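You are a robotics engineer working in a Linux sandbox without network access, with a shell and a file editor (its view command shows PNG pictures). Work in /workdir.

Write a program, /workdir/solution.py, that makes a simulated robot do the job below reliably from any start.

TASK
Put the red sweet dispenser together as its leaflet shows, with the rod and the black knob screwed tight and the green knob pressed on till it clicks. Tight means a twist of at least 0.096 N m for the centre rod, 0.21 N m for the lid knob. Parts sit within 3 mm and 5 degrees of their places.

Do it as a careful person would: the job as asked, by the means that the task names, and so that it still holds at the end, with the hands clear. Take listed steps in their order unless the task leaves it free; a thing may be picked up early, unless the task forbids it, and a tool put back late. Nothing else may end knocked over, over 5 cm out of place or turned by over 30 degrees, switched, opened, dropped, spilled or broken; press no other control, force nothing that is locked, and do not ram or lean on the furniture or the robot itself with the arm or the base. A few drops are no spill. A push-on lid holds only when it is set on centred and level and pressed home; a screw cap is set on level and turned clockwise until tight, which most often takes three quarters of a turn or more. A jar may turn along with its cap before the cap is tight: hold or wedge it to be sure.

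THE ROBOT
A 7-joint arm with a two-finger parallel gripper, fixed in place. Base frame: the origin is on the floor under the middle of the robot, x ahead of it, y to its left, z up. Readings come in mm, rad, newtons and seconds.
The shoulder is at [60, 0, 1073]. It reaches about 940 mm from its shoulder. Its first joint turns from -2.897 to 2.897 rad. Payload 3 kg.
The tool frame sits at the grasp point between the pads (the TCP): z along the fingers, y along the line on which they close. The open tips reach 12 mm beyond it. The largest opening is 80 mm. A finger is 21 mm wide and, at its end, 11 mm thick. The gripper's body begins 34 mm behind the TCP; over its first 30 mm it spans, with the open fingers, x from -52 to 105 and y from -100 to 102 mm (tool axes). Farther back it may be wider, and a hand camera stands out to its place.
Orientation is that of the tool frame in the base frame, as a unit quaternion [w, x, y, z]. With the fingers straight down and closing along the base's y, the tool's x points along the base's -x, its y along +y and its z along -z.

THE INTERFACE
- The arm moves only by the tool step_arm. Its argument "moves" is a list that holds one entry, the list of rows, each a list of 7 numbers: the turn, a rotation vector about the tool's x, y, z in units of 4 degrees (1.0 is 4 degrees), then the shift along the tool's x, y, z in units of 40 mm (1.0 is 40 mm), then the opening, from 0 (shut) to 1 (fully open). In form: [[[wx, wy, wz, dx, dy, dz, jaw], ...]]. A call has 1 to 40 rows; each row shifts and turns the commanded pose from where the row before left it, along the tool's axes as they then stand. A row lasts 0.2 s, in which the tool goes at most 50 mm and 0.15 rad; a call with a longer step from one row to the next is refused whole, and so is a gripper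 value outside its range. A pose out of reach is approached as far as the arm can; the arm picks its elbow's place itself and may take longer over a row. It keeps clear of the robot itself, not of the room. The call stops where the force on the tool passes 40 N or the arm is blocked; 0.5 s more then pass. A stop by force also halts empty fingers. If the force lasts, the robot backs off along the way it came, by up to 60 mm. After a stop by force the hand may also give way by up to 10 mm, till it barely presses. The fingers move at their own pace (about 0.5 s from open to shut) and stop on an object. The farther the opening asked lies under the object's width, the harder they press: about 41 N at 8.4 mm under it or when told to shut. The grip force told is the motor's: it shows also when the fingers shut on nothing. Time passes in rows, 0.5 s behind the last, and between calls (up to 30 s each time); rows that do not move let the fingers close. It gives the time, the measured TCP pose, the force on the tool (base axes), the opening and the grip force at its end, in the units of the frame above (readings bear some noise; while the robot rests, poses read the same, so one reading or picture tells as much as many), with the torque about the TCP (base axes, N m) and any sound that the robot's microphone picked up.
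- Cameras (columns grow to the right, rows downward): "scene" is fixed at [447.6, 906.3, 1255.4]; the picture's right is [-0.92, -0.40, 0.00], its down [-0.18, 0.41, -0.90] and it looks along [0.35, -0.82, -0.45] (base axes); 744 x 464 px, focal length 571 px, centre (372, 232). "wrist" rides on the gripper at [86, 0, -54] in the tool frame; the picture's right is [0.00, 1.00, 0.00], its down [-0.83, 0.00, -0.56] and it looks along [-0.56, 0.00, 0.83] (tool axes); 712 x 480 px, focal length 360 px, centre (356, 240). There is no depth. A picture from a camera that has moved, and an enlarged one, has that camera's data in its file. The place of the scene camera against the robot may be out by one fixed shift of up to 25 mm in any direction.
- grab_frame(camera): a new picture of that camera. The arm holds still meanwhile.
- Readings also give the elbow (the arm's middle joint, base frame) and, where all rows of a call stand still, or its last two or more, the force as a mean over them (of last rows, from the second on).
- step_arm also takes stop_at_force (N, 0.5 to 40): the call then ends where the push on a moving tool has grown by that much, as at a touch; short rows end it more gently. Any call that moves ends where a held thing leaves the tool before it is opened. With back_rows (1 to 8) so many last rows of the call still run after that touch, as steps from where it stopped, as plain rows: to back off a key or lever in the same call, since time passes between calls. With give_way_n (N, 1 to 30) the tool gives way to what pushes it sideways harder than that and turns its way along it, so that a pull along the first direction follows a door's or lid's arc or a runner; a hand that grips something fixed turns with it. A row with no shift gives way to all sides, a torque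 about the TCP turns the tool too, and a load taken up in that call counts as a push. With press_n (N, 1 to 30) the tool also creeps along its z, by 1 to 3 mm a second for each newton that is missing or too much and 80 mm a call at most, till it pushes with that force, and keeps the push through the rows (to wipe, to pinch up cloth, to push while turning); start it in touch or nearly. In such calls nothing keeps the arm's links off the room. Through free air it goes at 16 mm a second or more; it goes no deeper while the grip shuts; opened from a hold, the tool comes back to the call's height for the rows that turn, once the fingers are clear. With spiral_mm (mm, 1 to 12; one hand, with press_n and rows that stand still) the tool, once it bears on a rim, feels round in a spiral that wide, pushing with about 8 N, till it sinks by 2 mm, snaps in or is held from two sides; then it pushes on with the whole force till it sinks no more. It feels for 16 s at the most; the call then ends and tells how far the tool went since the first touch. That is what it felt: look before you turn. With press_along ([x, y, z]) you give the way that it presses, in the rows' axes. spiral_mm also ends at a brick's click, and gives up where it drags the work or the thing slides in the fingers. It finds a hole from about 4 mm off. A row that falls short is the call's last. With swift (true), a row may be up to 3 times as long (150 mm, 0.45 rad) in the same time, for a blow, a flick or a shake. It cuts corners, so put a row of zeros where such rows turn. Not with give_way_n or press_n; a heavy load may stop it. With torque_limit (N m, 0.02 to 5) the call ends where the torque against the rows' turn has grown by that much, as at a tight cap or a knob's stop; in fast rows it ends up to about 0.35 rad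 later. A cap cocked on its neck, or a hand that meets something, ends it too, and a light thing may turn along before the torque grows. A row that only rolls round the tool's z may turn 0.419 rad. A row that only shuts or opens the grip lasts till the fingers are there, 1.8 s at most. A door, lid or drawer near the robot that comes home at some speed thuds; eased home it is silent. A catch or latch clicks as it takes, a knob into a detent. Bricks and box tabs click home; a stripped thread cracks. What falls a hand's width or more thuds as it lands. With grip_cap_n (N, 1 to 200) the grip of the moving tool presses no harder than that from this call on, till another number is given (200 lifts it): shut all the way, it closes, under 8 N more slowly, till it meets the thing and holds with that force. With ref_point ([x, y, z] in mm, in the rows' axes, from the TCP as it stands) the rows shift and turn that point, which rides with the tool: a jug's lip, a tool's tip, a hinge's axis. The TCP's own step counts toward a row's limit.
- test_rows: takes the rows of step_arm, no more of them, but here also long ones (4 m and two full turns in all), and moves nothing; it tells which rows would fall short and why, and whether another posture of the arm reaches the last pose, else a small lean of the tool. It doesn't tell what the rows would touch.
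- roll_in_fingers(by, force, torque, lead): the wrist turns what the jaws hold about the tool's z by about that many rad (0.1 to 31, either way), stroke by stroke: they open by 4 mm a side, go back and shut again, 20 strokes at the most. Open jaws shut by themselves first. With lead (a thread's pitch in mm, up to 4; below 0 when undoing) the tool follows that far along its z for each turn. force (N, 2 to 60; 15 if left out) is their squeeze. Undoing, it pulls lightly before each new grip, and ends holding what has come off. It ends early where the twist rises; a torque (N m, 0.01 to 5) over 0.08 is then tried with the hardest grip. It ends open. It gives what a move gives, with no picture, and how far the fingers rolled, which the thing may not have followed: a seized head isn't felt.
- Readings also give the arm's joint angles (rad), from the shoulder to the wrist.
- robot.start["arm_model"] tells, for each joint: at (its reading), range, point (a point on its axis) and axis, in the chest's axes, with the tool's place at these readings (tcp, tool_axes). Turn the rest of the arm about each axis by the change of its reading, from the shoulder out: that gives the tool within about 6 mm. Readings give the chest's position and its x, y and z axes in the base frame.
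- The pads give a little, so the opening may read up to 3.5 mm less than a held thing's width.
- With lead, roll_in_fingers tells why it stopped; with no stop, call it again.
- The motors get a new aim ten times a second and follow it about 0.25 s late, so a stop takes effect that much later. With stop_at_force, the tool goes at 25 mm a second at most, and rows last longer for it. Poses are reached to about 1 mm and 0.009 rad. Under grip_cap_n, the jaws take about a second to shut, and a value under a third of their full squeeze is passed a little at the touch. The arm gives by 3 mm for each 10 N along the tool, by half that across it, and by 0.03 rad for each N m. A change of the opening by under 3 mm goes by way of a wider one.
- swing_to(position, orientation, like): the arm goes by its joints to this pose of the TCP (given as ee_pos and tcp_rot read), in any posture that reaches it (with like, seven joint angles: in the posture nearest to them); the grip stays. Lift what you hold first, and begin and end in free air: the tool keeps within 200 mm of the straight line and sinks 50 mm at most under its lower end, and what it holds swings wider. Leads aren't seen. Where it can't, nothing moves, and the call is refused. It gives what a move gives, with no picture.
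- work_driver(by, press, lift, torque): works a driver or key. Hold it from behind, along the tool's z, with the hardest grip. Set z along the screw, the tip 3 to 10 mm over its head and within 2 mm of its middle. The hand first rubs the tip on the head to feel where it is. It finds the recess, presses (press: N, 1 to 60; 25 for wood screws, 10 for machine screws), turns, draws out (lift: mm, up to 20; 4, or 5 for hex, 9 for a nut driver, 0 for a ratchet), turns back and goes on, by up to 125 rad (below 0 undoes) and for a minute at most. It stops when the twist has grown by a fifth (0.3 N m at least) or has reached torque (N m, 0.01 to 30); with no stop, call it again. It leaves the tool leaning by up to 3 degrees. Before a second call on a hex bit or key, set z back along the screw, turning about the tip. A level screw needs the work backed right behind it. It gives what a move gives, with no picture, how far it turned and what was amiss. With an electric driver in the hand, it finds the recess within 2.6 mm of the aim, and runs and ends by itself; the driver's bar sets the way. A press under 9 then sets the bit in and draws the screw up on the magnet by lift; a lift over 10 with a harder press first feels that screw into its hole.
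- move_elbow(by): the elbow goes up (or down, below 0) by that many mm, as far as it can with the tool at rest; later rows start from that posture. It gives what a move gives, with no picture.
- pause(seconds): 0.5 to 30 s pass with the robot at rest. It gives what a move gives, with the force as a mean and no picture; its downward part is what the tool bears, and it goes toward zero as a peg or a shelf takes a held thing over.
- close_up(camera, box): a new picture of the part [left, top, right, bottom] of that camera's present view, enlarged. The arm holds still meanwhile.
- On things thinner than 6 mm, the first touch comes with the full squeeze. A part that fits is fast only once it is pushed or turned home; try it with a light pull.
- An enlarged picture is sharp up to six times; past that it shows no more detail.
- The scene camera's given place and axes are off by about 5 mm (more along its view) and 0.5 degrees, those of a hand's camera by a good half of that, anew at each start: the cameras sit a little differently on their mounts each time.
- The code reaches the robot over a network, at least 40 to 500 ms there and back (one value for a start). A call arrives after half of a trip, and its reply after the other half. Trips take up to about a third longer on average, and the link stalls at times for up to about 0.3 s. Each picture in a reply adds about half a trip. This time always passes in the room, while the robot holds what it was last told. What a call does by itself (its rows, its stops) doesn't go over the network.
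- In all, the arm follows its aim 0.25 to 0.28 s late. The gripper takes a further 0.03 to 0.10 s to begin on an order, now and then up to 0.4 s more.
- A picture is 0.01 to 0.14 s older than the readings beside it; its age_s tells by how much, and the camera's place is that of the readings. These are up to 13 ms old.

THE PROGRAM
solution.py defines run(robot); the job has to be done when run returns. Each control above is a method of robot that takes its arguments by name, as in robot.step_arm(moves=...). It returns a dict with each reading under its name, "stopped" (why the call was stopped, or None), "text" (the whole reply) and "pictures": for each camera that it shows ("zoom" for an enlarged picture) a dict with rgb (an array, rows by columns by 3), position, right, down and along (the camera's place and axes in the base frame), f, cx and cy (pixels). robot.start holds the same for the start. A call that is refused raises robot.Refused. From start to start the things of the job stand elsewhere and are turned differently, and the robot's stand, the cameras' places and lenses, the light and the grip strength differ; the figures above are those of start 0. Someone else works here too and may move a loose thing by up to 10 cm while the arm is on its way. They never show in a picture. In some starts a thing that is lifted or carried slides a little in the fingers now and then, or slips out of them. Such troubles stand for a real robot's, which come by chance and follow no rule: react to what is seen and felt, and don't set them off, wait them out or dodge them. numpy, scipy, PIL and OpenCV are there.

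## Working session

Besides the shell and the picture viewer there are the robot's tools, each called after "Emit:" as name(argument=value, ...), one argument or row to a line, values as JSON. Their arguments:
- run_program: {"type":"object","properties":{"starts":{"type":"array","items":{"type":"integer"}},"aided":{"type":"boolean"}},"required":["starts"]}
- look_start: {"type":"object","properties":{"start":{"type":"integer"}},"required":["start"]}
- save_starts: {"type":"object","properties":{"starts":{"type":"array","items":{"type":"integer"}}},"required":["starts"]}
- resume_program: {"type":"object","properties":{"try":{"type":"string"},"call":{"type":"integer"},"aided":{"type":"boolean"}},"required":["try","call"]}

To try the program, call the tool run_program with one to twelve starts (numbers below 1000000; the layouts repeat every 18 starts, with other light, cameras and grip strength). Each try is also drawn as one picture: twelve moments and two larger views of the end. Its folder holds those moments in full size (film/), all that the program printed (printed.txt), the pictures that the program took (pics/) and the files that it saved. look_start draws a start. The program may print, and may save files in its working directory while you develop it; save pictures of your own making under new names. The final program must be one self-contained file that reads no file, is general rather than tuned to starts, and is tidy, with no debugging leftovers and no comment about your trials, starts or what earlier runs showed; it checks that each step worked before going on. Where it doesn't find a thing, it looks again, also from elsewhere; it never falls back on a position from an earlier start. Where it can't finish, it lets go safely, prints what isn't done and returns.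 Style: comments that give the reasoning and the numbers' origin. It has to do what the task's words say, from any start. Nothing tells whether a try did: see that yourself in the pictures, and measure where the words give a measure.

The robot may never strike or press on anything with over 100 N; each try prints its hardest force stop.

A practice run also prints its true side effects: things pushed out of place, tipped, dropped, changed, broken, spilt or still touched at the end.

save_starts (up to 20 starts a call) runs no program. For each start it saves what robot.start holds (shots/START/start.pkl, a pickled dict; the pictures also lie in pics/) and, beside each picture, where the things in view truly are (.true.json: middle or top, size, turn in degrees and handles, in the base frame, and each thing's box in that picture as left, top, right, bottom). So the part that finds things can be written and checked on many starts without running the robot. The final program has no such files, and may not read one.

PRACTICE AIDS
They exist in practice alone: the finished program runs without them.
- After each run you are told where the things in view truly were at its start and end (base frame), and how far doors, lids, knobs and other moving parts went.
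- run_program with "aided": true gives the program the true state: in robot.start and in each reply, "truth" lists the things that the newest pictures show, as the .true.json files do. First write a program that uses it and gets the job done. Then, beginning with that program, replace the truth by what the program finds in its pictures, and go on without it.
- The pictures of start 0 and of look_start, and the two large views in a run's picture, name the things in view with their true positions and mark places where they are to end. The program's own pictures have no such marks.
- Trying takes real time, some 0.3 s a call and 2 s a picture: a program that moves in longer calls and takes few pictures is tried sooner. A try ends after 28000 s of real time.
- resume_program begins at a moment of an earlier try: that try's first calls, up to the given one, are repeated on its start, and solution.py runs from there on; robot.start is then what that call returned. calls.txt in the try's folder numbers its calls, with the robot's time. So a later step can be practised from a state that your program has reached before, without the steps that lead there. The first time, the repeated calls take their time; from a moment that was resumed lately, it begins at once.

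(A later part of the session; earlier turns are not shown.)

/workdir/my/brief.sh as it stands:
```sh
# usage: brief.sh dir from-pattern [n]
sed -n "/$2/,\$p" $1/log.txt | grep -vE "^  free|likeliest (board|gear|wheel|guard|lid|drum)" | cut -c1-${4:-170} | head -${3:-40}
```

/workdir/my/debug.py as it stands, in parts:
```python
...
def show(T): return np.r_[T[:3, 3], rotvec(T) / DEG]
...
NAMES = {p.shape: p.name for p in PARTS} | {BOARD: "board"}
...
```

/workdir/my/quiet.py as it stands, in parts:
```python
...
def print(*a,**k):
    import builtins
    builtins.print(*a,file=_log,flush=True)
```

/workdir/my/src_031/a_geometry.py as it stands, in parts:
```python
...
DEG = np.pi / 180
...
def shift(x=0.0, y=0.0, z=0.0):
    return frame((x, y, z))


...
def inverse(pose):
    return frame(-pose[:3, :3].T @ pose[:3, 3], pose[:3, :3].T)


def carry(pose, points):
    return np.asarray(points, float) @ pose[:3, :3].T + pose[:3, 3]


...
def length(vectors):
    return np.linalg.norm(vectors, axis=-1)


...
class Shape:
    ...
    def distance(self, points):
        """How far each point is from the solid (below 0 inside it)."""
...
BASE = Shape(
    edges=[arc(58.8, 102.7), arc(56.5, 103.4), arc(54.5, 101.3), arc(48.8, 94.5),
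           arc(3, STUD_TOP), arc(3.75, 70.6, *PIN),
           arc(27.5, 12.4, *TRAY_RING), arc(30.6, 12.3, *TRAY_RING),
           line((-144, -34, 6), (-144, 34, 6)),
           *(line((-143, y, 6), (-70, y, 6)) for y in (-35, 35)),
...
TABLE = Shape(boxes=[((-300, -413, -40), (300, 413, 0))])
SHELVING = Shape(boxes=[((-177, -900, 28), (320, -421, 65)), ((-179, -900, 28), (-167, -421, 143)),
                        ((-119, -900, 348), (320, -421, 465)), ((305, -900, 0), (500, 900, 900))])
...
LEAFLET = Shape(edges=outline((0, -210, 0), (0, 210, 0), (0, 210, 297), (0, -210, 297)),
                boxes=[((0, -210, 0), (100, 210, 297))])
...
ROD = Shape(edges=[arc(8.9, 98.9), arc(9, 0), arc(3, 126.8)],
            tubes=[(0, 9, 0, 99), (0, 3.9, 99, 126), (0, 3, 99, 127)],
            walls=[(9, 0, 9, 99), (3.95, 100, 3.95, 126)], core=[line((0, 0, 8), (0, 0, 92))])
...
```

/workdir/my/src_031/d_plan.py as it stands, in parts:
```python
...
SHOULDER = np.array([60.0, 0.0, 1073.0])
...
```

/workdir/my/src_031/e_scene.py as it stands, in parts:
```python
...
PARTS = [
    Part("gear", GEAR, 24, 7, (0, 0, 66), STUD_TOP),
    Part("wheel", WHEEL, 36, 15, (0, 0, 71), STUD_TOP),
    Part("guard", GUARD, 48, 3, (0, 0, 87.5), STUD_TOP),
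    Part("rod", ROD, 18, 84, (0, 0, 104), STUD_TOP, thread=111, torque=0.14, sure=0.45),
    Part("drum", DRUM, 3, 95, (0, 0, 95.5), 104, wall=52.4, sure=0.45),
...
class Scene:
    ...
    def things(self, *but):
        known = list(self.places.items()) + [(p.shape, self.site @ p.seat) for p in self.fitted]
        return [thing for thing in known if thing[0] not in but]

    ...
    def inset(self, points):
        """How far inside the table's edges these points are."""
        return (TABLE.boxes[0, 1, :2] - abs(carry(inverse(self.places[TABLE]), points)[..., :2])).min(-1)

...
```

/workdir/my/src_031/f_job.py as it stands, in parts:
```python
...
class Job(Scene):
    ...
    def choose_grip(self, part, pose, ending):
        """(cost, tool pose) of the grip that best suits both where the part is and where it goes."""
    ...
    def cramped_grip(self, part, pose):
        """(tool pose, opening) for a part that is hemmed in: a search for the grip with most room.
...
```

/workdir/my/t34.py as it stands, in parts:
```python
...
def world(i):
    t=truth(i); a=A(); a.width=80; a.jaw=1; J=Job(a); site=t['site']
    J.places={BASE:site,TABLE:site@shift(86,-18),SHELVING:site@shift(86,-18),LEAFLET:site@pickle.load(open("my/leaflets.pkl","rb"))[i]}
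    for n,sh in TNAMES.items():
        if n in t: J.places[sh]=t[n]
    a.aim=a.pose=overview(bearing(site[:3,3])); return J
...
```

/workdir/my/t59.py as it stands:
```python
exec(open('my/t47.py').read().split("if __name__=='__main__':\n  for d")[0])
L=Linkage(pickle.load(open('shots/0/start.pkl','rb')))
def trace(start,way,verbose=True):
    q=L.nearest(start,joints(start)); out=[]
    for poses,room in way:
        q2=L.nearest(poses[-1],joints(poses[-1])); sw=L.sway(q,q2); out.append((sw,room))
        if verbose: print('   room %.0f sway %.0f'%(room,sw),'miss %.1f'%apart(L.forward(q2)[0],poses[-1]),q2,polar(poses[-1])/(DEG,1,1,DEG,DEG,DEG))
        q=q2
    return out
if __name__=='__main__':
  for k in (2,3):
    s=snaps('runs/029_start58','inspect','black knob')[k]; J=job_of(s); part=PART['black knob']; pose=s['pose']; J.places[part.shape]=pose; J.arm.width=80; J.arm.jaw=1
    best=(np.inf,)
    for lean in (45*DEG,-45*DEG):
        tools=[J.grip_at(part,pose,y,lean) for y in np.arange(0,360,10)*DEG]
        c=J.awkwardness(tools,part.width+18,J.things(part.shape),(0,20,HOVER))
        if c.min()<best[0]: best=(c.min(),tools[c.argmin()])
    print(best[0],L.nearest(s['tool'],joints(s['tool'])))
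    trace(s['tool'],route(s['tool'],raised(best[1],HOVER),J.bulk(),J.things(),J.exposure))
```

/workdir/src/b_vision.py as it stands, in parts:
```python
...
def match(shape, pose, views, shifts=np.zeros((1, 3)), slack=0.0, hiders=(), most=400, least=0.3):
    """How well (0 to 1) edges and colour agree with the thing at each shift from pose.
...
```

Emit:
run_program(
  starts=[72,73,74,75,76,77,78,79,80,81,82,83],
  aided=true,
)

```text
start 72: the program ran to its end; ended at 838 s after 338 calls; force stops 0; side effects: none; picture: runs/031_start72/film.png
truly, at the start (base frame, mm): drive gear middle [660.0, -276.0, 750.0], turned -153.0 degrees; portion wheel middle [608.0, 404.0, 753.0], turned -157.0 degrees; guard plate middle [628.0, 247.0, 747.0], turned -129.0 degrees; dispenser drum middle [860.0, 402.0, 795.0], turned -66.0 degrees; dispenser lid middle [808.0, 253.0, 752.0], turned -90.0 degrees; catch cup middle [638.0, -147.0, 757.0], turned -160.0 degrees; centre rod middle [846.0, -200.0, 816.0], turned -83.0 degrees; lid knob middle [853.0, 14.0, 750.0], turned -159.0 degrees; turning knob middle [718.0, -184.0, 752.0], turned -17.0 degrees
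truly, at the end (base frame, mm): portion wheel middle [732.0, 105.0, 824.0], turned 174.0 degrees; guard plate middle [720.0, 105.0, 835.0], turned -91.0 degrees; dispenser drum middle [733.0, 105.0, 891.0], turned -122.0 degrees; dispenser lid middle [733.0, 105.0, 952.0], turned 159.0 degrees; catch cup middle [623.0, 105.0, 765.0], turned -140.0 degrees; centre rod middle [733.0, 105.0, 908.0], turned 31.0 degrees; lid knob middle [733.0, 105.0, 974.0], turned -20.0 degrees; turning knob middle [733.0, 11.0, 812.0], turned -56.0 degrees; dispenser base middle [694.0, 81.0, 795.0], turned -90.0 degrees
The dispenser is put together.

start 73: the program ran to its end; ended at 885 s after 350 calls; force stops 0; side effects: none; picture: runs/031_start73/film.png
truly, at the start (base frame, mm): drive gear middle [592.0, -215.0, 750.0], turned 85.0 degrees; portion wheel middle [565.0, 394.0, 753.0], turned -167.0 degrees; guard plate middle [489.0, 240.0, 747.0], turned 118.0 degrees; dispenser drum middle [834.0, 360.0, 795.0], turned -113.0 degrees; dispenser lid middle [653.0, 223.0, 752.0], turned -124.0 degrees; catch cup middle [474.0, -155.0, 757.0], turned 50.0 degrees; centre rod middle [712.0, -238.0, 816.0], turned -77.0 degrees; lid knob middle [706.0, -330.0, 750.0], turned 166.0 degrees; turning knob middle [646.0, -322.0, 752.0], turned -113.0 degrees; dispenser base middle [594.0, 31.0, 795.0], turned -90.0 degrees; peg board middle [699.0, -182.0, 754.0], turned -77.0 degrees
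truly, at the end (base frame, mm): drive gear middle [634.0, 55.0, 816.0], turned 115.0 degrees; portion wheel middle [633.0, 55.0, 824.0], turned 163.0 degrees; guard plate middle [621.0, 55.0, 835.0], turned -90.0 degrees; dispenser drum middle [633.0, 55.0, 891.0], turned 136.0 degrees; dispenser lid middle [633.0, 54.0, 952.0], turned -64.0 degrees; catch cup middle [522.0, 55.0, 765.0], turned 80.0 degrees; centre rod middle [633.0, 55.0, 908.0], turned 55.0 degrees; lid knob middle [633.0, 55.0, 974.0], turned -14.0 degrees; turning knob middle [633.0, -39.0, 812.0], turned 67.0 degrees; dispenser base middle [594.0, 31.0, 795.0], turned -90.0 degrees
The dispenser is put together.

start 74: the program ran to its end; ended at 997 s after 380 calls; force stops 0; side effects: none; picture: runs/031_start74/film.png
truly, at the start (base frame, mm): drive gear middle [484.0, 304.0, 750.0], turned -84.0 degrees; portion wheel middle [133.0, 743.0, 753.0], turned -146.0 degrees; guard plate middle [174.0, 586.0, 747.0], turned -124.0 degrees; dispenser drum middle [243.0, 834.0, 795.0], turned 122.0 degrees; dispenser lid middle [312.0, 690.0, 752.0], turned -37.0 degrees; catch cup middle [589.0, 243.0, 757.0], turned -117.0 degrees; centre rod middle [660.0, 298.0, 816.0], turned -46.0 degrees; lid knob middle [665.0, 399.0, 750.0], turned 4.0 degrees; turning knob middle [562.0, 489.0, 752.0], turned -146.0 degrees; dispenser base middle [363.0, 477.0, 795.0], turned -45.0 degrees; peg board middle [620.0, 339.0, 754.0], turned -46.0 degrees
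truly, at the end (base frame, mm): portion wheel middle [374.0, 522.0, 824.0], turned -151.0 degrees; guard plate middle [366.0, 514.0, 835.0], turned -45.0 degrees; dispenser drum middle [373.0, 522.0, 891.0], turned 67.0 degrees; dispenser lid middle [374.0, 521.0, 952.0], turned -62.0 degrees; catch cup middle [296.0, 444.0, 765.0], turned 23.0 degrees; centre rod middle [373.0, 522.0, 908.0], turned 26.0 degrees; lid knob middle [373.0, 522.0, 974.0], turned -178.0 degrees; turning knob middle [440.0, 456.0, 812.0], turned 74.0 degrees; dispenser base middle [363.0, 477.0, 795.0], turned -45.0 degrees
The dispenser is put together.

start 75: the program ran to its end; ended at 930 s after 305 calls; force stops 0; side effects: none; picture: runs/031_start75/film.png
truly, at the start (base frame, mm): drive gear middle [314.0, -445.0, 750.0], turned 68.0 degrees; portion wheel middle [625.0, -34.0, 753.0], turned 7.0 degrees; guard plate middle [540.0, -131.0, 747.0], turned 138.0 degrees; dispenser drum middle [834.0, -241.0, 795.0], turned -126.0 degrees; dispenser lid middle [641.0, -220.0, 752.0], turned -46.0 degrees; catch cup middle [217.0, -507.0, 757.0], turned 70.0 degrees; centre rod middle [396.0, -644.0, 816.0], turned -134.0 degrees; lid knob middle [304.0, -576.0, 750.0], turned -160.0 degrees; turning knob middle [325.0, -704.0, 752.0], turned -88.0 degrees; dispenser base middle [477.0, -363.0, 795.0], turned -135.0 degrees; peg board middle [436.0, -602.0, 754.0], turned -134.0 degrees; dispenser leaflet middle [707.0, -549.0, 873.0], turned -136.0 degrees
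truly, at the end (base frame, mm): drive gear middle [521.0, -373.0, 816.0], turned 83.0 degrees; portion wheel middle [522.0, -374.0, 824.0], turned -28.0 degrees; guard plate middle [514.0, -366.0, 835.0], turned -135.0 degrees; dispenser drum middle [522.0, -374.0, 891.0], turned -171.0 degrees; dispenser lid middle [522.0, -373.0, 952.0], turned -60.0 degrees; catch cup middle [443.0, -296.0, 765.0], turned 105.0 degrees; centre rod middle [522.0, -373.0, 908.0], turned -13.0 degrees; lid knob middle [522.0, -373.0, 974.0], turned 29.0 degrees; turning knob middle [455.0, -440.0, 812.0], turned 68.0 degrees; dispenser base middle [477.0, -363.0, 795.0], turned -135.0 degrees
The dispenser is put together.

start 76: the program ran to its end; ended at 909 s after 348 calls; force stops 0; side effects: none; picture: runs/031_start76/film.png
truly, at the start (base frame, mm): drive gear middle [626.0, 84.0, 750.0], turned 20.0 degrees; portion wheel middle [280.0, 399.0, 753.0], turned 20.0 degrees; guard plate middle [387.0, 285.0, 747.0], turned -132.0 degrees; dispenser drum middle [374.0, 528.0, 795.0], turned -85.0 degrees; dispenser lid middle [477.0, 399.0, 752.0], turned 137.0 degrees; catch cup middle [705.0, -64.0, 757.0], turned -91.0 degrees; centre rod middle [781.0, 114.0, 816.0], turned -48.0 degrees; lid knob middle [537.0, 47.0, 750.0], turned 122.0 degrees; turning knob middle [867.0, 31.0, 752.0], turned -17.0 degrees; dispenser base middle [504.0, 194.0, 795.0], turned -45.0 degrees; dispenser leaflet middle [715.0, 411.0, 873.0], turned -45.0 degrees
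truly, at the end (base frame, mm): drive gear middle [514.0, 239.0, 816.0], turned -51.0 degrees; portion wheel middle [514.0, 239.0, 824.0], turned -16.0 degrees; guard plate middle [506.0, 230.0, 835.0], turned -45.0 degrees; dispenser drum middle [515.0, 240.0, 891.0], turned -111.0 degrees; dispenser lid middle [515.0, 240.0, 952.0], turned 93.0 degrees; catch cup middle [437.0, 162.0, 765.0], turned -26.0 degrees; centre rod middle [515.0, 239.0, 908.0], turned 64.0 degrees; lid knob middle [515.0, 239.0, 974.0], turned -77.0 degrees; turning knob middle [581.0, 172.0, 812.0], turned 147.0 degrees; dispenser base middle [504.0, 195.0, 795.0], turned -45.0 degrees; dispenser leaflet middle [715.0, 411.0, 873.0], turned -45.0 degrees
The dispenser is put together.

start 77: the program ran to its end; ended at 812 s after 308 calls; force stops 0; side effects: none; picture: runs/031_start77/film.png
truly, at the start (base frame, mm): drive gear middle [427.0, 327.0, 750.0], turned 57.0 degrees; portion wheel middle [34.0, 653.0, 753.0], turned 54.0 degrees; guard plate middle [142.0, 560.0, 747.0], turned -54.0 degrees; dispenser drum middle [139.0, 800.0, 795.0], turned 167.0 degrees; dispenser lid middle [256.0, 687.0, 752.0], turned -55.0 degrees; catch cup middle [545.0, 300.0, 757.0], turned -21.0 degrees; centre rod middle [585.0, 407.0, 816.0], turned -53.0 degrees; lid knob middle [515.0, 375.0, 750.0], turned -68.0 degrees; turning knob middle [544.0, 199.0, 752.0], turned -123.0 degrees; dispenser base middle [327.0, 513.0, 795.0], turned -45.0 degrees; peg board middle [551.0, 454.0, 754.0], turned -53.0 degrees; dispenser leaflet middle [564.0, 694.0, 873.0], turned -43.0 degrees
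truly, at the end (base frame, mm): portion wheel middle [338.0, 558.0, 824.0], turned 29.0 degrees; guard plate middle [330.0, 549.0, 835.0], turned -45.0 degrees; dispenser drum middle [338.0, 558.0, 891.0], turned 132.0 degrees; dispenser lid middle [339.0, 558.0, 952.0], turned -70.0 degrees; catch cup middle [260.0, 479.0, 765.0], turned 54.0 degrees; centre rod middle [338.0, 557.0, 908.0], turned 69.0 degrees; lid knob middle [338.0, 557.0, 974.0], turned 92.0 degrees; turning knob middle [404.0, 491.0, 812.0], turned -8.0 degrees; dispenser base middle [327.0, 513.0, 795.0], turned -45.0 degrees
The dispenser is put together.

start 78: the program ran to its end; ended at 1121 s after 427 calls; force stops 0; side effects: none; picture: runs/031_start78/film.png
truly, at the start (base frame, mm): drive gear middle [387.0, 346.0, 750.0], turned -163.0 degrees; portion wheel middle [42.0, 650.0, 753.0], turned -45.0 degrees; guard plate middle [149.0, 567.0, 747.0], turned -56.0 degrees; dispenser drum middle [144.0, 789.0, 795.0], turned 120.0 degrees; dispenser lid middle [277.0, 704.0, 752.0], turned -45.0 degrees; catch cup middle [495.0, 262.0, 757.0], turned 48.0 degrees; centre rod middle [649.0, 359.0, 816.0], turned -42.0 degrees; lid knob middle [698.0, 383.0, 750.0], turned -84.0 degrees; turning knob middle [394.0, 651.0, 752.0], turned -109.0 degrees
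truly, at the end (base frame, mm): portion wheel middle [338.0, 558.0, 824.0], turned -69.0 degrees; guard plate middle [330.0, 548.0, 835.0], turned -45.0 degrees; dispenser drum middle [338.0, 557.0, 891.0], turned 95.0 degrees; dispenser lid middle [339.0, 558.0, 952.0], turned -129.0 degrees; catch cup middle [260.0, 480.0, 765.0], turned 87.0 degrees; centre rod middle [338.0, 557.0, 908.0], turned 144.0 degrees; lid knob middle [338.0, 557.0, 974.0], turned 63.0 degrees; turning knob middle [405.0, 491.0, 812.0], turned 8.0 degrees; dispenser base middle [328.0, 513.0, 795.0], turned -45.0 degrees
The dispenser is put together.

start 79: the program ran to its end; ended at 875 s after 297 calls; force stops 0; side effects: none; picture: runs/031_start79/film.png
truly, at the start (base frame, mm): drive gear middle [494.0, 283.0, 750.0], turned 69.0 degrees; portion wheel middle [105.0, 698.0, 753.0], turned 88.0 degrees; guard plate middle [197.0, 577.0, 747.0], turned 11.0 degrees; dispenser drum middle [262.0, 853.0, 795.0], turned -32.0 degrees; dispenser lid middle [348.0, 723.0, 752.0], turned -34.0 degrees; catch cup middle [575.0, 194.0, 757.0], turned -133.0 degrees; centre rod middle [676.0, 357.0, 816.0], turned -44.0 degrees; lid knob middle [567.0, 352.0, 750.0], turned 28.0 degrees; turning knob middle [750.0, 416.0, 752.0], turned -125.0 degrees; dispenser base middle [398.0, 513.0, 795.0], turned -45.0 degrees
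truly, at the end (base frame, mm): portion wheel middle [409.0, 558.0, 824.0], turned 53.0 degrees; guard plate middle [400.0, 549.0, 835.0], turned -45.0 degrees; dispenser drum middle [409.0, 558.0, 891.0], turned -76.0 degrees; dispenser lid middle [409.0, 557.0, 952.0], turned -129.0 degrees; catch cup middle [575.0, 194.0, 757.0], turned -133.0 degrees; centre rod middle [409.0, 557.0, 908.0], turned 79.0 degrees; lid knob middle [409.0, 557.0, 974.0], turned -159.0 degrees; turning knob middle [828.0, 471.0, 752.0], turned -123.0 degrees; dispenser base middle [398.0, 513.0, 795.0], turned -45.0 degrees
Not done: green knob, cup (green knob: no grip suits it).

start 80: the program ran to its end; ended at 810 s after 309 calls; force stops 0; side effects: none; picture: runs/031_start80/film.png
truly, at the start (base frame, mm): drive gear middle [429.0, 242.0, 750.0], turned 55.0 degrees; portion wheel middle [113.0, 646.0, 753.0], turned 58.0 degrees; guard plate middle [198.0, 495.0, 747.0], turned 170.0 degrees; dispenser drum middle [260.0, 767.0, 795.0], turned -161.0 degrees; dispenser lid middle [306.0, 604.0, 752.0], turned -45.0 degrees; catch cup middle [489.0, 159.0, 757.0], turned -64.0 degrees; centre rod middle [593.0, 253.0, 816.0], turned -45.0 degrees; lid knob middle [619.0, 361.0, 750.0], turned 10.0 degrees; turning knob middle [701.0, 336.0, 752.0], turned 45.0 degrees; dispenser base middle [363.0, 407.0, 795.0], turned -45.0 degrees
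truly, at the end (base frame, mm): drive gear middle [373.0, 451.0, 816.0], turned 82.0 degrees; portion wheel middle [373.0, 450.0, 824.0], turned 23.0 degrees; guard plate middle [364.0, 442.0, 835.0], turned -45.0 degrees; dispenser drum middle [374.0, 452.0, 891.0], turned -175.0 degrees; dispenser lid middle [374.0, 451.0, 952.0], turned -71.0 degrees; catch cup middle [296.0, 374.0, 765.0], turned -30.0 degrees; centre rod middle [373.0, 451.0, 908.0], turned 75.0 degrees; lid knob middle [373.0, 451.0, 974.0], turned -170.0 degrees; turning knob middle [440.0, 385.0, 812.0], turned 149.0 degrees; dispenser base middle [363.0, 407.0, 795.0], turned -45.0 degrees; peg board middle [552.0, 294.0, 754.0], turned -45.0 degrees
The dispenser is put together.

start 81: the program ran to its end; ended at 864 s after 318 calls; force stops 0; side effects: none; picture: runs/031_start81/film.png
truly, at the start (base frame, mm): drive gear middle [535.0, -133.0, 750.0], turned 11.0 degrees; portion wheel middle [463.0, 399.0, 753.0], turned -38.0 degrees; guard plate middle [452.0, 246.0, 747.0], turned -82.0 degrees; dispenser drum middle [762.0, 428.0, 795.0], turned 81.0 degrees; dispenser lid middle [656.0, 283.0, 752.0], turned -93.0 degrees; catch cup middle [433.0, -96.0, 757.0], turned -123.0 degrees; centre rod middle [633.0, -213.0, 816.0], turned -90.0 degrees; lid knob middle [552.0, -231.0, 750.0], turned 24.0 degrees; turning knob middle [706.0, -166.0, 752.0], turned 64.0 degrees; dispenser base middle [544.0, 81.0, 795.0], turned -90.0 degrees; peg board middle [633.0, -155.0, 754.0], turned -90.0 degrees; dispenser leaflet middle [851.0, 94.0, 873.0], turned -89.0 degrees
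truly, at the end (base frame, mm): drive gear middle [583.0, 105.0, 816.0], turned 41.0 degrees; portion wheel middle [583.0, 105.0, 824.0], turned -64.0 degrees; guard plate middle [571.0, 104.0, 835.0], turned -90.0 degrees; dispenser drum middle [582.0, 105.0, 891.0], turned 31.0 degrees; dispenser lid middle [583.0, 105.0, 952.0], turned -113.0 degrees; catch cup middle [473.0, 105.0, 765.0], turned -103.0 degrees; centre rod middle [583.0, 105.0, 908.0], turned 37.0 degrees; lid knob middle [583.0, 105.0, 974.0], turned -106.0 degrees; turning knob middle [583.0, 11.0, 812.0], turned 94.0 degrees; dispenser base middle [544.0, 81.0, 795.0], turned -90.0 degrees; peg board middle [633.0, -155.0, 754.0], turned -90.0 degrees
The dispenser is put together.

start 82: the program ran to its end; ended at 811 s after 346 calls; force stops 0; side effects: none; picture: runs/031_start82/film.png
truly, at the start (base frame, mm): drive gear middle [491.0, 299.0, 750.0], turned -52.0 degrees; portion wheel middle [233.0, 724.0, 753.0], turned 160.0 degrees; guard plate middle [253.0, 540.0, 747.0], turned 40.0 degrees; dispenser drum middle [345.0, 834.0, 795.0], turned -37.0 degrees; dispenser lid middle [357.0, 644.0, 752.0], turned -45.0 degrees; catch cup middle [538.0, 194.0, 757.0], turned 55.0 degrees; centre rod middle [667.0, 304.0, 816.0], turned -54.0 degrees; lid knob middle [626.0, 169.0, 750.0], turned -139.0 degrees; turning knob middle [479.0, 148.0, 752.0], turned 113.0 degrees; dispenser base middle [398.0, 442.0, 795.0], turned -45.0 degrees; peg board middle [633.0, 351.0, 754.0], turned -54.0 degrees; dispenser leaflet middle [603.0, 656.0, 873.0], turned -46.0 degrees
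truly, at the end (base frame, mm): drive gear middle [409.0, 487.0, 816.0], turned -48.0 degrees; portion wheel middle [410.0, 487.0, 824.0], turned 133.0 degrees; guard plate middle [401.0, 478.0, 835.0], turned -45.0 degrees; dispenser drum middle [409.0, 487.0, 891.0], turned -80.0 degrees; dispenser lid middle [409.0, 487.0, 952.0], turned -58.0 degrees; catch cup middle [331.0, 408.0, 765.0], turned 90.0 degrees; centre rod middle [409.0, 487.0, 908.0], turned 67.0 degrees; lid knob middle [409.0, 487.0, 974.0], turned 143.0 degrees; turning knob middle [475.0, 420.0, 812.0], turned -132.0 degrees; dispenser base middle [398.0, 442.0, 795.0], turned -45.0 degrees
The dispenser is put together.

start 83: the program ran to its end; ended at 887 s after 352 calls; force stops 0; side effects: none; picture: runs/031_start83/film.png
truly, at the start (base frame, mm): drive gear middle [430.0, 308.0, 750.0], turned 12.0 degrees; portion wheel middle [53.0, 629.0, 753.0], turned 172.0 degrees; guard plate middle [113.0, 494.0, 747.0], turned -25.0 degrees; dispenser drum middle [152.0, 732.0, 795.0], turned -40.0 degrees; dispenser lid middle [275.0, 641.0, 752.0], turned -46.0 degrees; catch cup middle [503.0, 111.0, 757.0], turned -44.0 degrees; centre rod middle [664.0, 357.0, 816.0], turned -20.0 degrees; lid knob middle [464.0, 515.0, 750.0], turned -117.0 degrees; turning knob middle [518.0, 474.0, 752.0], turned -63.0 degrees
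truly, at the end (base frame, mm): drive gear middle [338.0, 487.0, 816.0], turned 1.0 degrees; portion wheel middle [338.0, 486.0, 824.0], turned 167.0 degrees; guard plate middle [330.0, 478.0, 835.0], turned -45.0 degrees; dispenser drum middle [337.0, 486.0, 891.0], turned -67.0 degrees; dispenser lid middle [339.0, 487.0, 952.0], turned -51.0 degrees; catch cup middle [260.0, 408.0, 765.0], turned 12.0 degrees; centre rod middle [338.0, 487.0, 908.0], turned 112.0 degrees; lid knob middle [338.0, 487.0, 974.0], turned 179.0 degrees; turning knob middle [404.0, 420.0, 812.0], turned -59.0 degrees; dispenser base middle [327.0, 442.0, 795.0], turned -45.0 degrees
The dispenser is put together.
```

```bash
cd /workdir; for d in runs/031_*; do echo "== $d  differ $(grep -c 'joints differ' $d/log.txt) sway $(grep -c ' sway' $d/log.txt) refused $(grep -c 'swing refused' $d/log.txt) slid $(grep -c SLID $d/log.txt) again $(grep -c AGAIN $d/log.txt)"; grep -E "^(SETBACK|    \[)" $d/log.txt | grep -vE "rose to the torque|heard: .*snap|the twist rose" | cut -c1-170 | head -14; done
```

```text
== runs/031_start72  differ 2 sway 0 refused 0 slid 5 again 0
    [83 step_arm] stopped in row 13: it sank and bears again, or is held from two sides; the commanded pose is now the measured one ['the tool went since the first touch:
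== runs/031_start73  differ 4 sway 4 refused 0 slid 5 again 0
SETBACK drum it isn't where it was 80.0 [154.67 330.59 159.86] 457.5
SETBACK black knob it can't be gripped as its seat needs 79.8 [ -2.7  160.55  69.19] 632.3
== runs/031_start74  differ 6 sway 0 refused 0 slid 5 again 0
SETBACK green knob it can't be gripped as its seat needs 79.9 [-104.53  128.05   77.53] 786.6
    [335 swing_to] the held thing left the tool; the commanded pose is now the measured one []
SETBACK cup the held thing left the tool; the commanded pose is now the measured one 0.0 [-169.79  -16.44   70.89] 894.6
    [349 step_arm] stopped in row 6: the held thing left the tool; the commanded pose is now the measured one []
SETBACK cup stopped in row 6: the held thing left the tool; the commanded pose is now the measured one 0.2 [-117.7    -1.79   61.67] 925.6
== runs/031_start75  differ 4 sway 3 refused 0 slid 1 again 0
== runs/031_start76  differ 9 sway 0 refused 0 slid 3 again 1
SETBACK lid it slipped out of the fingers 0.0 [ 85.31 140.95  64.  ] 512.9
    [195 swing_to] the held thing left the tool; the commanded pose is now the measured one []
== runs/031_start77  differ 4 sway 0 refused 0 slid 3 again 0
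== runs/031_start78  differ 6 sway 2 refused 0 slid 5 again 0
    [163 swing_to] None ['heard: thud']
    [164 swing_to] the held thing left the tool; the commanded pose is now the measured one []
SETBACK rod the held thing left the tool; the commanded pose is now the measured one 0.0 [ -40.09 -117.98  188.74] 376.0
SETBACK rod it can't be gripped as its seat needs 80.2 [-131.13  197.75  115.61] 444.9
SETBACK black knob it can't be gripped as its seat needs 79.9 [-40.22 144.38  74.7 ] 846.0
== runs/031_start79  differ 3 sway 0 refused 0 slid 2 again 0
SETBACK green knob it isn't where it was 79.7 [ 141.5  -341.52   70.47] 696.6
SETBACK green knob no grip suits it 79.7 [ 167.24 -341.81  156.15] 701.9
SETBACK green knob no grip suits it 79.7 [ 151.53 -263.23  216.48] 720.4
SETBACK green knob no grip suits it 79.7 [ 151.7  -262.72  216.46] 740.6
SETBACK green knob no grip suits it 79.7 [ 151.26 -262.16  216.23] 760.3
SETBACK green knob no grip suits it 79.7 [ 152.19 -262.51  216.27] 779.4
SETBACK green knob no grip suits it 79.7 [ 151.65 -262.17  216.92] 797.0
SETBACK green knob no grip suits it 79.7 [ 152.47 -262.21  216.02] 815.6
SETBACK green knob no grip suits it 79.7 [ 151.4  -263.46  215.89] 835.2
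SETBACK green knob no grip suits it 79.7 [ 150.77 -262.95  216.58] 855.0
== runs/031_start80  differ 9 sway 0 refused 0 slid 4 again 0
    [61 step_arm] stopped in row 13: it sank and bears again, or is held from two sides; the commanded pose is now the measured one ['the tool went since the first touch:
== runs/031_start81  differ 14 sway 2 refused 0 slid 2 again 0
    [73 swing_to] the held thing left the tool; the commanded pose is now the measured one []
SETBACK wheel the held thing left the tool; the commanded pose is now the measured one 0.2 [-118.91  292.9   185.91] 167.9
    [100 step_arm] stopped in row 13: it sank and bears again, or is held from two sides; the commanded pose is now the measured one ['the tool went since the first touch
== runs/031_start82  differ 8 sway 0 refused 0 slid 4 again 0
SETBACK wheel it isn't where it was 80.0 [ 44.57 292.75  76.98] 136.1
    [207 step_arm] stopped in row 10: the held thing left the tool; the commanded pose is now the measured one []
SETBACK lid it slipped out of the fingers 0.2 [ 74.75 146.97  63.96] 491.0
    [223 step_arm] stopped in row 10: the held thing left the tool; the commanded pose is now the measured one []
SETBACK lid it slipped out of the fingers 0.0 [ 74.34 147.73  63.83] 516.3
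== runs/031_start83  differ 8 sway 2 refused 0 slid 2 again 0
SETBACK guard it isn't where it was 79.9 [-142.98  168.78   66.28] 200.0
```

```bash
cd /workdir; sh my/brief.sh runs/031_start79 "^seated black knob" 26 200
```

```text
seated black knob 0.97 [ 0.02  0.65 -0.31 -0.02 -0.22 -0.  ] true[ 1.6 -0.8  0.3] 681.4
  joints differ [ 1.02  0.08 -0.    2.08 -0.    0.98 -1.2 ] [0.887, 0.079, 0.129, 2.08, -0.016, 0.981, -1.199]
  likeliest green knob [(0.96, [141.0, -341.0, 0.0], 0), (0.96, [141.0, -341.0, 0.0], 0), (0.96, [141.0, -341.0, 0.0], 0)]
  hole (0.7045752106723085, 0, 1) 1.0411597
inspect green knob 0.96 0.95 [ 141.24 -341.33    0.  ] 0 true[ 0.6 -0.7 -0.1]
grip green knob best_seating 1.35 [ 31.15 805.6  760.41 -61.15 -25.    -0.  ]
last look 0.0 [0.16 0.03 0.  ] true[49.4 34.3 -0.1]
SETBACK green knob it isn't where it was 79.7 [ 141.5  -341.52   70.47] 696.6
  likeliest green knob [(0.96, [235.0, -357.0, 0.0], 0), (0.96, [235.0, -357.0, 0.0], 0), (0.45, [225.0, -337.0, 0.0], 0)]
  hole (0.702920837666593, 1, 1) 1.0504212
inspect green knob 0.0 0.95 [ 234.71 -357.91    0.  ] 0 true[ 0.9 -0.3 -0.1]
grip green knob best_seating inf False
grip green knob best_parking inf False
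cramped green knob -inf [  4.26  40.54 -10.68   4.49  -6.77   0.  ] [ 31.05 901.24 761.12 -26.8  -40.54  10.68]
SETBACK green knob no grip suits it 79.7 [ 167.24 -341.81  156.15] 701.9
  likeliest green knob [(0.96, [235.0, -358.0, 0.0], 0), (0.96, [235.0, -358.0, 0.0], 0), (0.53, [220.0, -354.0, 0.0], 0)]
  hole (0.709111457368897, 1, 1) 1.0230193
inspect green knob 0.96 0.95 [ 234.96 -357.63    0.  ] 0 true[ 0.9 -0.7 -0.1]
grip green knob best_seating inf False
grip green knob best_parking inf False
cramped green knob -inf [  4.26  40.54 -10.68   4.49  -6.77   0.  ] [ 31.07 901.41 761.12 -26.82 -40.54  10.68]
SETBACK green knob no grip suits it 79.7 [ 151.53 -263.23  216.48] 720.4
  likeliest green knob [(0.96, [235.0, -358.0, 0.0], 0), (0.96, [235.0, -358.0, 0.0], 0), (0.55, [220.0, -354.0, 0.0], 0)]
  hole (0.7102550054919359, 1, 1) 1.0238136
inspect green knob 0.96 0.95 [ 234.44 -356.97    0.  ] 0 true[ 1.7 -0.8 -0.1]
grip green knob best_seating inf False
```

View /workdir/runs/031_start79/film.png

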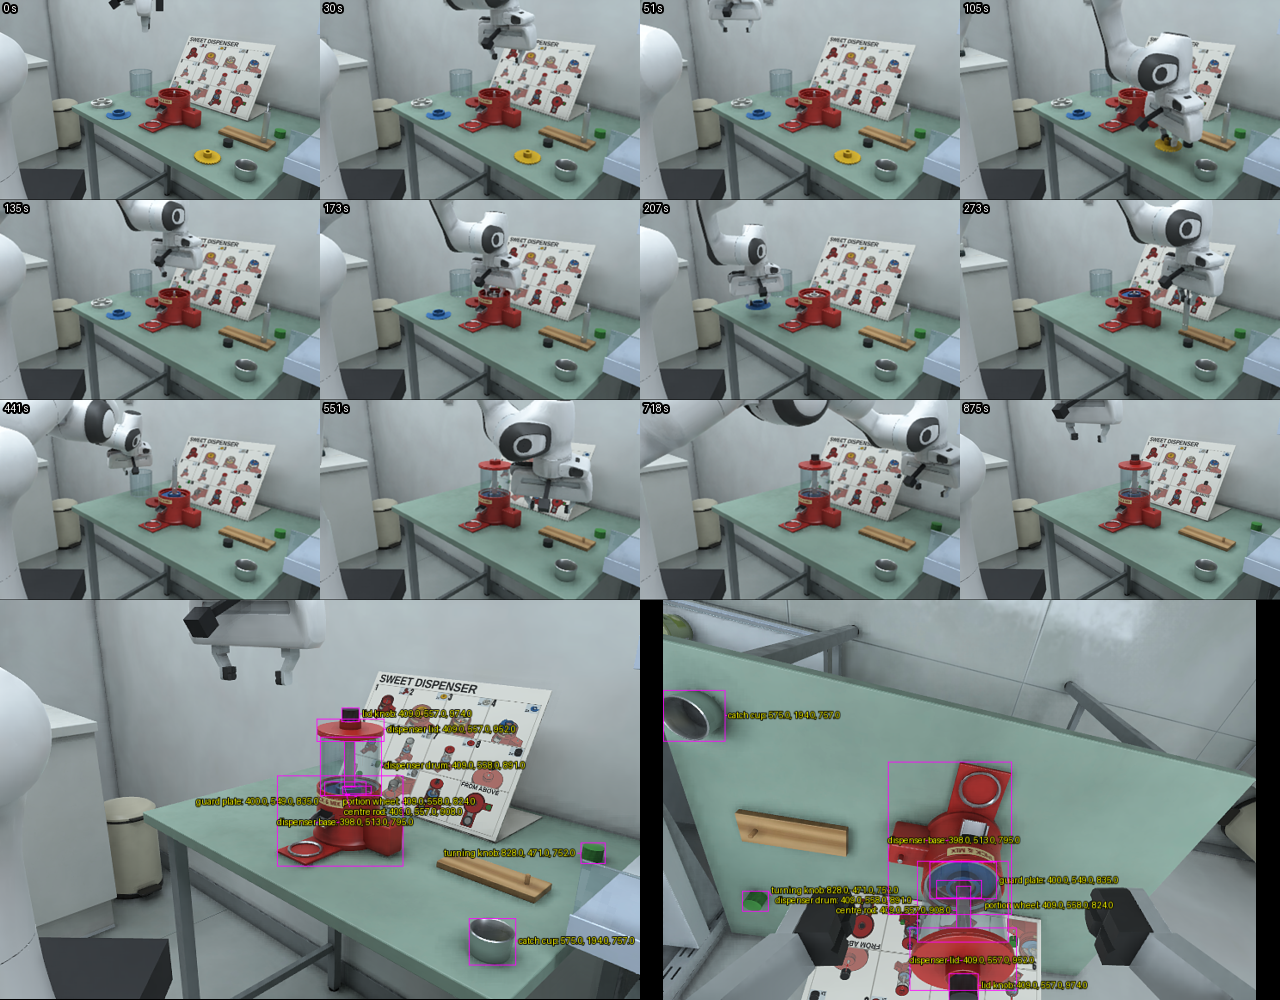

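```bash
cd /workdir; cat my/t34.py; cat my/t60.py; cat > my/t64.py <<'E'
import glob,re,numpy as np
for d in sorted(glob.glob('runs/0[123]*')):
    try: L=open(d+'/log.txt').read().splitlines()
    except: continue
    last={}; pend=None
    for l in L:
        m=re.match(r'inspect ([a-z ]+?) ([\d.]+) ([\d.]+) \[(.*?)\]',l)
        if m and float(m[3])>.6:
            p=np.array(m[4].split()[:2],float)
            if pend==m[1] and m[1] in last: print(d[5:],m[1],last[m[1]].round(),p.round(),'moved %.0f'%np.hypot(*(p-last[m[1]])))
            last[m[1]]=p; pend=None
        m=re.match(r"SETBACK ([a-z ]+?) it isn't where",l)
        if m: pend=m[1]
E
python3 my/t64.py
```

```text
exec(open('my/dev.py').read())
import time
LOG=lambda *a: None
class A: pass
def world(i):
    t=truth(i); a=A(); a.width=80; a.jaw=1; J=Job(a); site=t['site']
    J.places={BASE:site,TABLE:site@shift(86,-18),SHELVING:site@shift(86,-18),LEAFLET:site@pickle.load(open("my/leaflets.pkl","rb"))[i]}
    for n,sh in TNAMES.items():
        if n in t: J.places[sh]=t[n]
    a.aim=a.pose=overview(bearing(site[:3,3])); return J
if __name__=='__main__':
  for i in map(int,sys.argv[1].split(',')):
    J=world(i); out=[]; t0=time.time()
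    for k,p in enumerate(PARTS):
        if p.shape is ROD: out.append('shut:%s'%[q.name for q in PARTS[k+1:] if J.shut_in(q)])
        if p.shape in J.places:
            pose=J.places[p.shape]; c,tool=J.choose_grip(p,pose,J.best_seating)
            if tool is None:
                c,tool=J.choose_grip(p,pose,J.best_parking); out.append('%s PARK %.1f'%(p.name[:3],c))
            else:
                g=inverse(pose)@tool; c2,seat,st=J.best_seating(p,g)
                w=route(J.arm.aim,raised(tool,HOVER),hand_points(80),J.things())
                J.load=(p.shape,inverse(g)); del J.places[p.shape]; J.arm.width=p.width; J.arm.jaw=0
                hv=shift(*(-6 if p.shape is CUP else 0)*J.site[:3,0]+(p.entry-p.seat[2,3]+10)*UP)@seat@g
                w2=route(shift(z=40)@tool,hv,J.bulk(),J.things()); J.load=None; J.arm.width=80; J.arm.jaw=1; J.arm.aim=raised(seat@g,HOVER)
                out.append('%s %.1f/%d%s%s%s'%(p.name[:3],c,round(polar(tool)[4]/DEG),' y%d r%.0f'%(polar(hv)[3]/DEG,clearance([seat@g],hand_points(p.width+8)[:len(HAND)],J.things())[0]) if k>6 else '',' NOWAY1'*(w is None),' NOWAY2'*(w2 is None)))
            J.places.pop(p.shape,None)
        else: out.append(p.name[:3]+' ?')
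        J.fitted.append(p)
    print(i,'; '.join(out),round(time.time()-t0))
exec(open('my/t59.py').read().split("if __name__=='__main__':\n  for k")[0])
for i in map(int,sys.argv[1].split(',')):
    J=world(i); out=[]; t0=time.time(); S=[]; edge=[]
    def go(goal):
        w=route(J.arm.aim,goal,J.bulk(),J.things(),J.exposure)
        if w is None: out.append('NOWAY')
        else:
            S.extend(trace(J.arm.aim,w,False))
            if J.load:
                P=carry(inverse(J.places[TABLE]),np.array([p[:3,3] for h,_ in w for p in h])); m=(TABLE.boxes[0,1,:2]-abs(P[:,:2])).min(1)
                edge.append('%d/%d^%d'%(m.min(),m[0],P[:,2].max()))
        J.arm.aim=J.arm.pose=goal
    class V: pass
    def look_from(v,*b):
        go(v); o=V(); o.eye=carry(v,MOUNT[:3,3]); return o
    J.look_from=look_from
    J.survey()
    for k,p in enumerate(PARTS):
        if p.shape in J.places:
            pose=J.places[p.shape]; v=J.look_at(p.shape,pose); J.look_at(p.shape,pose,[v])
            c,tool=J.choose_grip(p,pose,J.best_seating)
            if tool is None: out.append('%s PARK'%p.name[:3])
            else:
                g=inverse(pose)@tool; c2,seat,st=J.best_seating(p,g); go(raised(tool,HOVER))
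                J.load=(p.shape,inverse(g)); del J.places[p.shape]; J.arm.width=p.width; J.arm.jaw=0; J.arm.aim=shift(z=40)@tool
                go(shift(*(-6 if p.shape is CUP else 0)*J.site[:3,0]+(p.entry-p.seat[2,3]+18)*UP)@seat@g)
                J.load=None; J.arm.width=80; J.arm.jaw=1; J.arm.aim=raised(seat@g,HOVER)
                out.append('%s %.1f/%d'%(p.name[:3],c,round(polar(tool)[4]/DEG)))
            J.places.pop(p.shape,None)
        J.fitted.append(p)
    S=np.array(S); sw=S[S[:,1]>15]
    print(i,'; '.join(out),'| hops',len(S),'rows',len(S)-len(sw),'sway pct',np.percentile(sw[:,0],[50,90,100]).round(),'over',[(round(a),round(b)) for a,b in sw if a>b-3],'edge',' '.join(edge),round(time.time()-t0))
013_start4 guard [-58. 112.] [-39. 179.] moved 70
017_start0 gear [ -73. -380.] [  19. -344.] moved 99
017_start0 gear [  19. -344.] [  19. -344.] moved 0
017_start0 gear [  19. -344.] [  19. -344.] moved 0
017_start3 drum [129. 313.] [ 54. 312.] moved 75
017_start4 black knob [-125.  116.] [-28. 103.] moved 98
019_start1 drum [201. 305.] [116. 309.] moved 85
019_start6 wheel [-144.  275.] [-94. 295.] moved 53
019_start8 cup [-116.    6.] [-124.   -7.] moved 15
019_start8 cup [-117.   -5.] [-108.    1.] moved 11
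024_start20 guard [-93. 174.] [-35. 202.] moved 64
024_start21 black knob [ -11. -297.] [ -11. -297.] moved 0
024_start21 black knob [ -11. -297.] [ -10. -297.] moved 1
024_start21 cup [-121. -310.] [-137. -375.] moved 67
024_start29 gear [ -61. -192.] [ -42. -284.] moved 94
024_start34 gear [ -19. -211.] [-104. -165.] moved 97
025_start38 cup [ -45. -349.] [-106. -340.] moved 62
025_start40 cup [ -54. -415.] [ -54. -414.] moved 1
025_start41 rod [  70. -281.] [-123.  217.] moved 534
025_start44 rod [  15. -295.] [ 124. -328.] moved 113
025_start45 cup [ -22. -248.] [ -24. -247.] moved 1
025_start45 cup [ -24. -247.] [  29. -195.] moved 74
025_start48 green knob [ 85. 230.] [ 85. 230.] moved 0
025_start48 green knob [ 85. 230.] [ 85. 230.] moved 1
025_start48 black knob [-158. -344.] [-103. -383.] moved 68
025_start49 cup [ -28. -264.] [ -28. -264.] moved 0
025_start49 rod [  -1. -348.] [ 146. -376.] moved 150
025_start53 cup [  34. -278.] [ -52. -184.] moved 127
029_start54 cup [-117. -255.] [-117. -255.] moved 0
031_start73 drum [201. 305.] [224. 252.] moved 58
031_start79 green knob [ 141. -341.] [ 235. -358.] moved 95
031_start82 wheel [ 44. 293.] [-22. 319.] moved 72
031_start83 guard [-143.  168.] [-72. 135.] moved 78
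```

```bash
cd /workdir; export OMP_NUM_THREADS=1 OPENBLAS_NUM_THREADS=1; cat > my/t65.py <<'E'
exec(open('my/t34.py').read().split("if __name__=='__main__':\n  for i")[0])
res=[]
for i in map(int,sys.argv[1].split(',')):
    J=world(i); rng=np.random.default_rng(i); t0=time.time(); n=0
    for k,p in enumerate(PARTS):
        if p.shape in J.places and p.shape is not ROD:
            home=J.places[p.shape]
            for a in np.arange(12)*30+rng.uniform(0,30):
                pose=shift(*rng.uniform(50,100)*np.array([np.cos(a*DEG),np.sin(a*DEG)]))@home
                hull=carry(pose,p.shape.hull)
                gap=min(o.distance(carry(inverse(pl),hull)).min() for o,pl in J.things(p.shape,TABLE))
                if gap<8 or J.inset(hull).min()<0: continue
                n+=1; J.places[p.shape]=pose
                c,tool=J.choose_grip(p,pose,lambda *a:(0,))
                if tool is None:
                    try: J.cramped_grip(p,pose); r='cramped'
                    except Setback: r='NONE'
                    near=min(J.things(p.shape,TABLE),key=lambda t:t[0].distance(carry(inverse(t[1]),hull)).min())[0]
                    print(i,p.name,r,'site',show(inverse(J.site)@pose)[:2].round(),'rad %.0f'%length((pose[:3,3]-SHOULDER)[:2]),'gap %.0f'%gap,{BASE:'base',LEAFLET:'leaflet',SHELVING:'shelf'}.get(near) or NAMES[near],flush=True)
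                    res.append((i,p.name,pose,r))
            J.places.pop(p.shape,None)
        J.places.pop(p.shape,None); J.fitted.append(p)
    print('layout',i,'n',n,round(time.time()-t0),flush=True)
pickle.dump(res,open('my/moved_%s.pkl'%sys.argv[2],'wb'))
E
(timeout 570 python3 -u my/t65.py 0,1,2,3,4,5,6,7,8 a > my/o65a.txt 2>&1 &) ; timeout 570 python3 -u my/t65.py 9,10,11,12,13,14,15,16,17 b > my/o65b.txt 2>&1; sleep 5; cat my/o65a.txt my/o65b.txt
```

```text
0 drum NONE site [204. 312.] rad 971 gap 83 leaflet
0 drum NONE site [177. 341.] rad 960 gap 105 lid
0 drum NONE site [185. 277.] rad 939 gap 48 leaflet
0 lid cramped site [ 99. 100.] rad 799 gap 15 leaflet
0 black knob NONE site [131. -23.] rad 809 gap 27 leaflet
0 black knob NONE site [100. -39.] rad 777 gap 27 base
layout 0 n 47 121
1 drum NONE site [283. 308.] rad 930 gap 55 shelf
layout 1 n 43 28
2 drum cramped site [209. 311.] rad 921 gap 50 leaflet
2 green knob cramped site [101. -67.] rad 696 gap 38 base
layout 2 n 42 49
layout 3 n 55 13
4 black knob cramped site [-47. -91.] rad 506 gap 13 base
layout 4 n 50 31
layout 5 n 38 7
6 green knob cramped site [111.  79.] rad 754 gap 44 leaflet
6 green knob cramped site [ 98. -49.] rad 705 gap 27 base
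6 green knob cramped site [129. -26.] rad 741 gap 24 leaflet
layout 6 n 47 56
7 drum NONE site [197. 296.] rad 949 gap 32 leaflet
7 drum NONE site [176. 338.] rad 951 gap 74 leaflet
7 green knob cramped site [ 222. -290.] rad 875 gap 63 leaflet
layout 7 n 48 32
layout 8 n 50 8
9 black knob cramped site [ -18. -413.] rad 592 gap 15 shelf
layout 9 n 45 35
10 drum NONE site [289. 298.] rad 964 gap 48 shelf
10 drum NONE site [255. 329.] rad 948 gap 82 shelf
layout 10 n 49 47
11 black knob NONE site [123.  20.] rad 685 gap 17 leaflet
11 black knob NONE site [ 88. -13.] rad 643 gap 8 base
11 green knob cramped site [128. -70.] rad 673 gap 12 leaflet
11 green knob cramped site [ 92. -69.] rad 637 gap 32 base
layout 11 n 38 111
layout 12 n 43 12
13 drum NONE site [164. 310.] rad 926 gap 67 leaflet
layout 13 n 43 23
14 black knob cramped site [114. 106.] rad 755 gap 44 leaflet
14 black knob cramped site [104. -76.] rad 728 gap 48 base
14 black knob NONE site [148. -53.] rad 771 gap 9 leaflet
14 green knob cramped site [ 210. -263.] rad 860 gap 12 leaflet
14 green knob cramped site [ 192. -332.] rad 861 gap 81 leaflet
layout 14 n 42 87
layout 15 n 44 10
layout 16 n 47 9
layout 17 n 37 7
```

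```bash
cd /workdir; ls runs/031_start72; cat > my/t66.py <<'E'
import glob,re,sys,numpy as np
for d in sorted(glob.glob(sys.argv[1])):
    try: L=open(d+'/log.txt').read().splitlines()
    except: continue
    last=None; n=0
    for l in L:
        m=re.match(r'inspect ([a-z ]+?) ([\d.]+) ([\d.]+) \[(.*?)\] (\d+)',l)
        if m and float(m[3])>.45:
            last=np.array(m[4].split()[:3],float)
            if n: print('      -> found',last.round(),'tilt',m[5]); n=0
        m=re.match(r"SETBACK ([a-z ]+?) (it slipped|the held|stopped in row \d+: the held).*\[(.*?)\] ([\d.]+)",l)
        if m: print(d[5:],m[1],'from',last.round(),'at',np.array(m[3].split(),float).round(),m[2][:10],end=''); n=1
    if n: print()
E
python3 my/t66.py 'runs/0[123]*' | grep -v "^02[59]"
```

```text
calls.txt
film
film.png
log.txt
pics
printed.txt
snaps.pkl
solution.pyTraceback (most recent call last):
  File "/workdir/my/t66.py", line 12, in <module>
    if m: print(d[5:],m[1],'from',last.round(),'at',np.array(m[3].split(),float).round(),m[2][:10],end=''); n=1
                                  ^^^^^^^^^^
AttributeError: 'NoneType' object has no attribute 'round'
```

```bash
cd /workdir; sed -i 's/last=None; n=0/last=np.zeros(3); n=0/' my/t66.py; python3 my/t66.py 'runs/0[123]*' | cut -c1-150
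```

```text
017_start9 wheel from [0. 0. 0.] at [-119.  295.  177.] the held
019_start11 rod from [0. 0. 0.] at [-101. -144.  247.] the held
019_start15 wheel from [0. 0. 0.] at [  0.  -1. 179.] the held
019_start8 cup from [0. 0. 0.] at [-115.   -1.  221.] the held
019_start9 lid from [0. 0. 0.] at [ 73. 178. 180.] the held
024_start25 cup from [-139. -374.    0.] at [-111.    1.   61.] stopped in      -> found [-134.  -82.   26.] tilt 88
024_start25 cup from [-110. -161.    0.] at [-111. -161.   70.] it slipped      -> found [-110. -148.    0.] tilt 0
024_start33 cup from [-163. -196.    0.] at [-162. -196.   61.] it slipped      -> found [-163. -196.    0.] tilt 0
025_start40 cup from [ -54. -414.   34.] at [ -53. -413.   64.] it slipped      -> found [ -61. -417.   34.] tilt 180
025_start40 rod from [ 100. -277.   12.] at [  99. -275.  149.] it slipped      -> found [ 129. -263.    9.] tilt 90
025_start41 black knob from [  -3. -254.    0.] at [  63. -141.  131.] the held      -> found [ -53. -207.   15.] tilt 90
025_start49 rod from [ 146. -376.    9.] at [  82. -344.   46.] it slipped      -> found [ 146. -374.    9.] tilt 90
025_start49 rod from [ 205. -312.    9.] at [  62. -284.  146.] the held      -> found [ 170. -292.    9.] tilt 90
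025_start53 rod from [-103. -158.    9.] at [-102. -160.   32.] it slipped      -> found [ -47. -144.    9.] tilt 90
029_start57 cup from [-122. -309.    0.] at [-201. -268.   73.] the held      -> found [-157.  183.   34.] tilt 180
029_start62 cup from [-126. -288.    0.] at [-126. -288.   72.] it slipped      -> found [-117. -295.    0.] tilt 0
030_start63 black knob from [ 35. 307.  15.] at [ 21. 319.  58.] it slipped      -> found [ 51. 293.   0.] tilt 0
030_start63 rod from [  49. -318.   12.] at [ -67. -334.  134.] it slipped      -> found [-142. -368.    9.] tilt 90
030_start63 rod from [-142. -368.    9.] at [-160. -307.  102.] the held
031_start74 cup from [ -45. -350.    0.] at [-170.  -16.   71.] the held      -> found [-159.  -71.    0.] tilt 0
031_start74 cup from [-159.  -71.    0.] at [-118.   -2.   62.] stopped in      -> found [-126.  -21.   12.] tilt 0
031_start76 lid from [ 85. 140.   0.] at [ 85. 141.  64.] it slipped      -> found [ 85. 141.   0.] tilt 0
031_start78 rod from [  80. -360.   12.] at [ -40. -118.  189.] the held      -> found [ -28. -154.    9.] tilt 90
031_start81 wheel from [-120.  294.    0.] at [-119.  293.  186.] the held      -> found [-121.  292.    0.] tilt 0
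031_start82 lid from [ 75. 148.   0.] at [ 75. 147.  64.] it slipped      -> found [ 75. 149.   0.] tilt 0
031_start82 lid from [ 75. 149.   0.] at [ 74. 148.  64.] it slipped      -> found [ 75. 146.   0.] tilt 0
```

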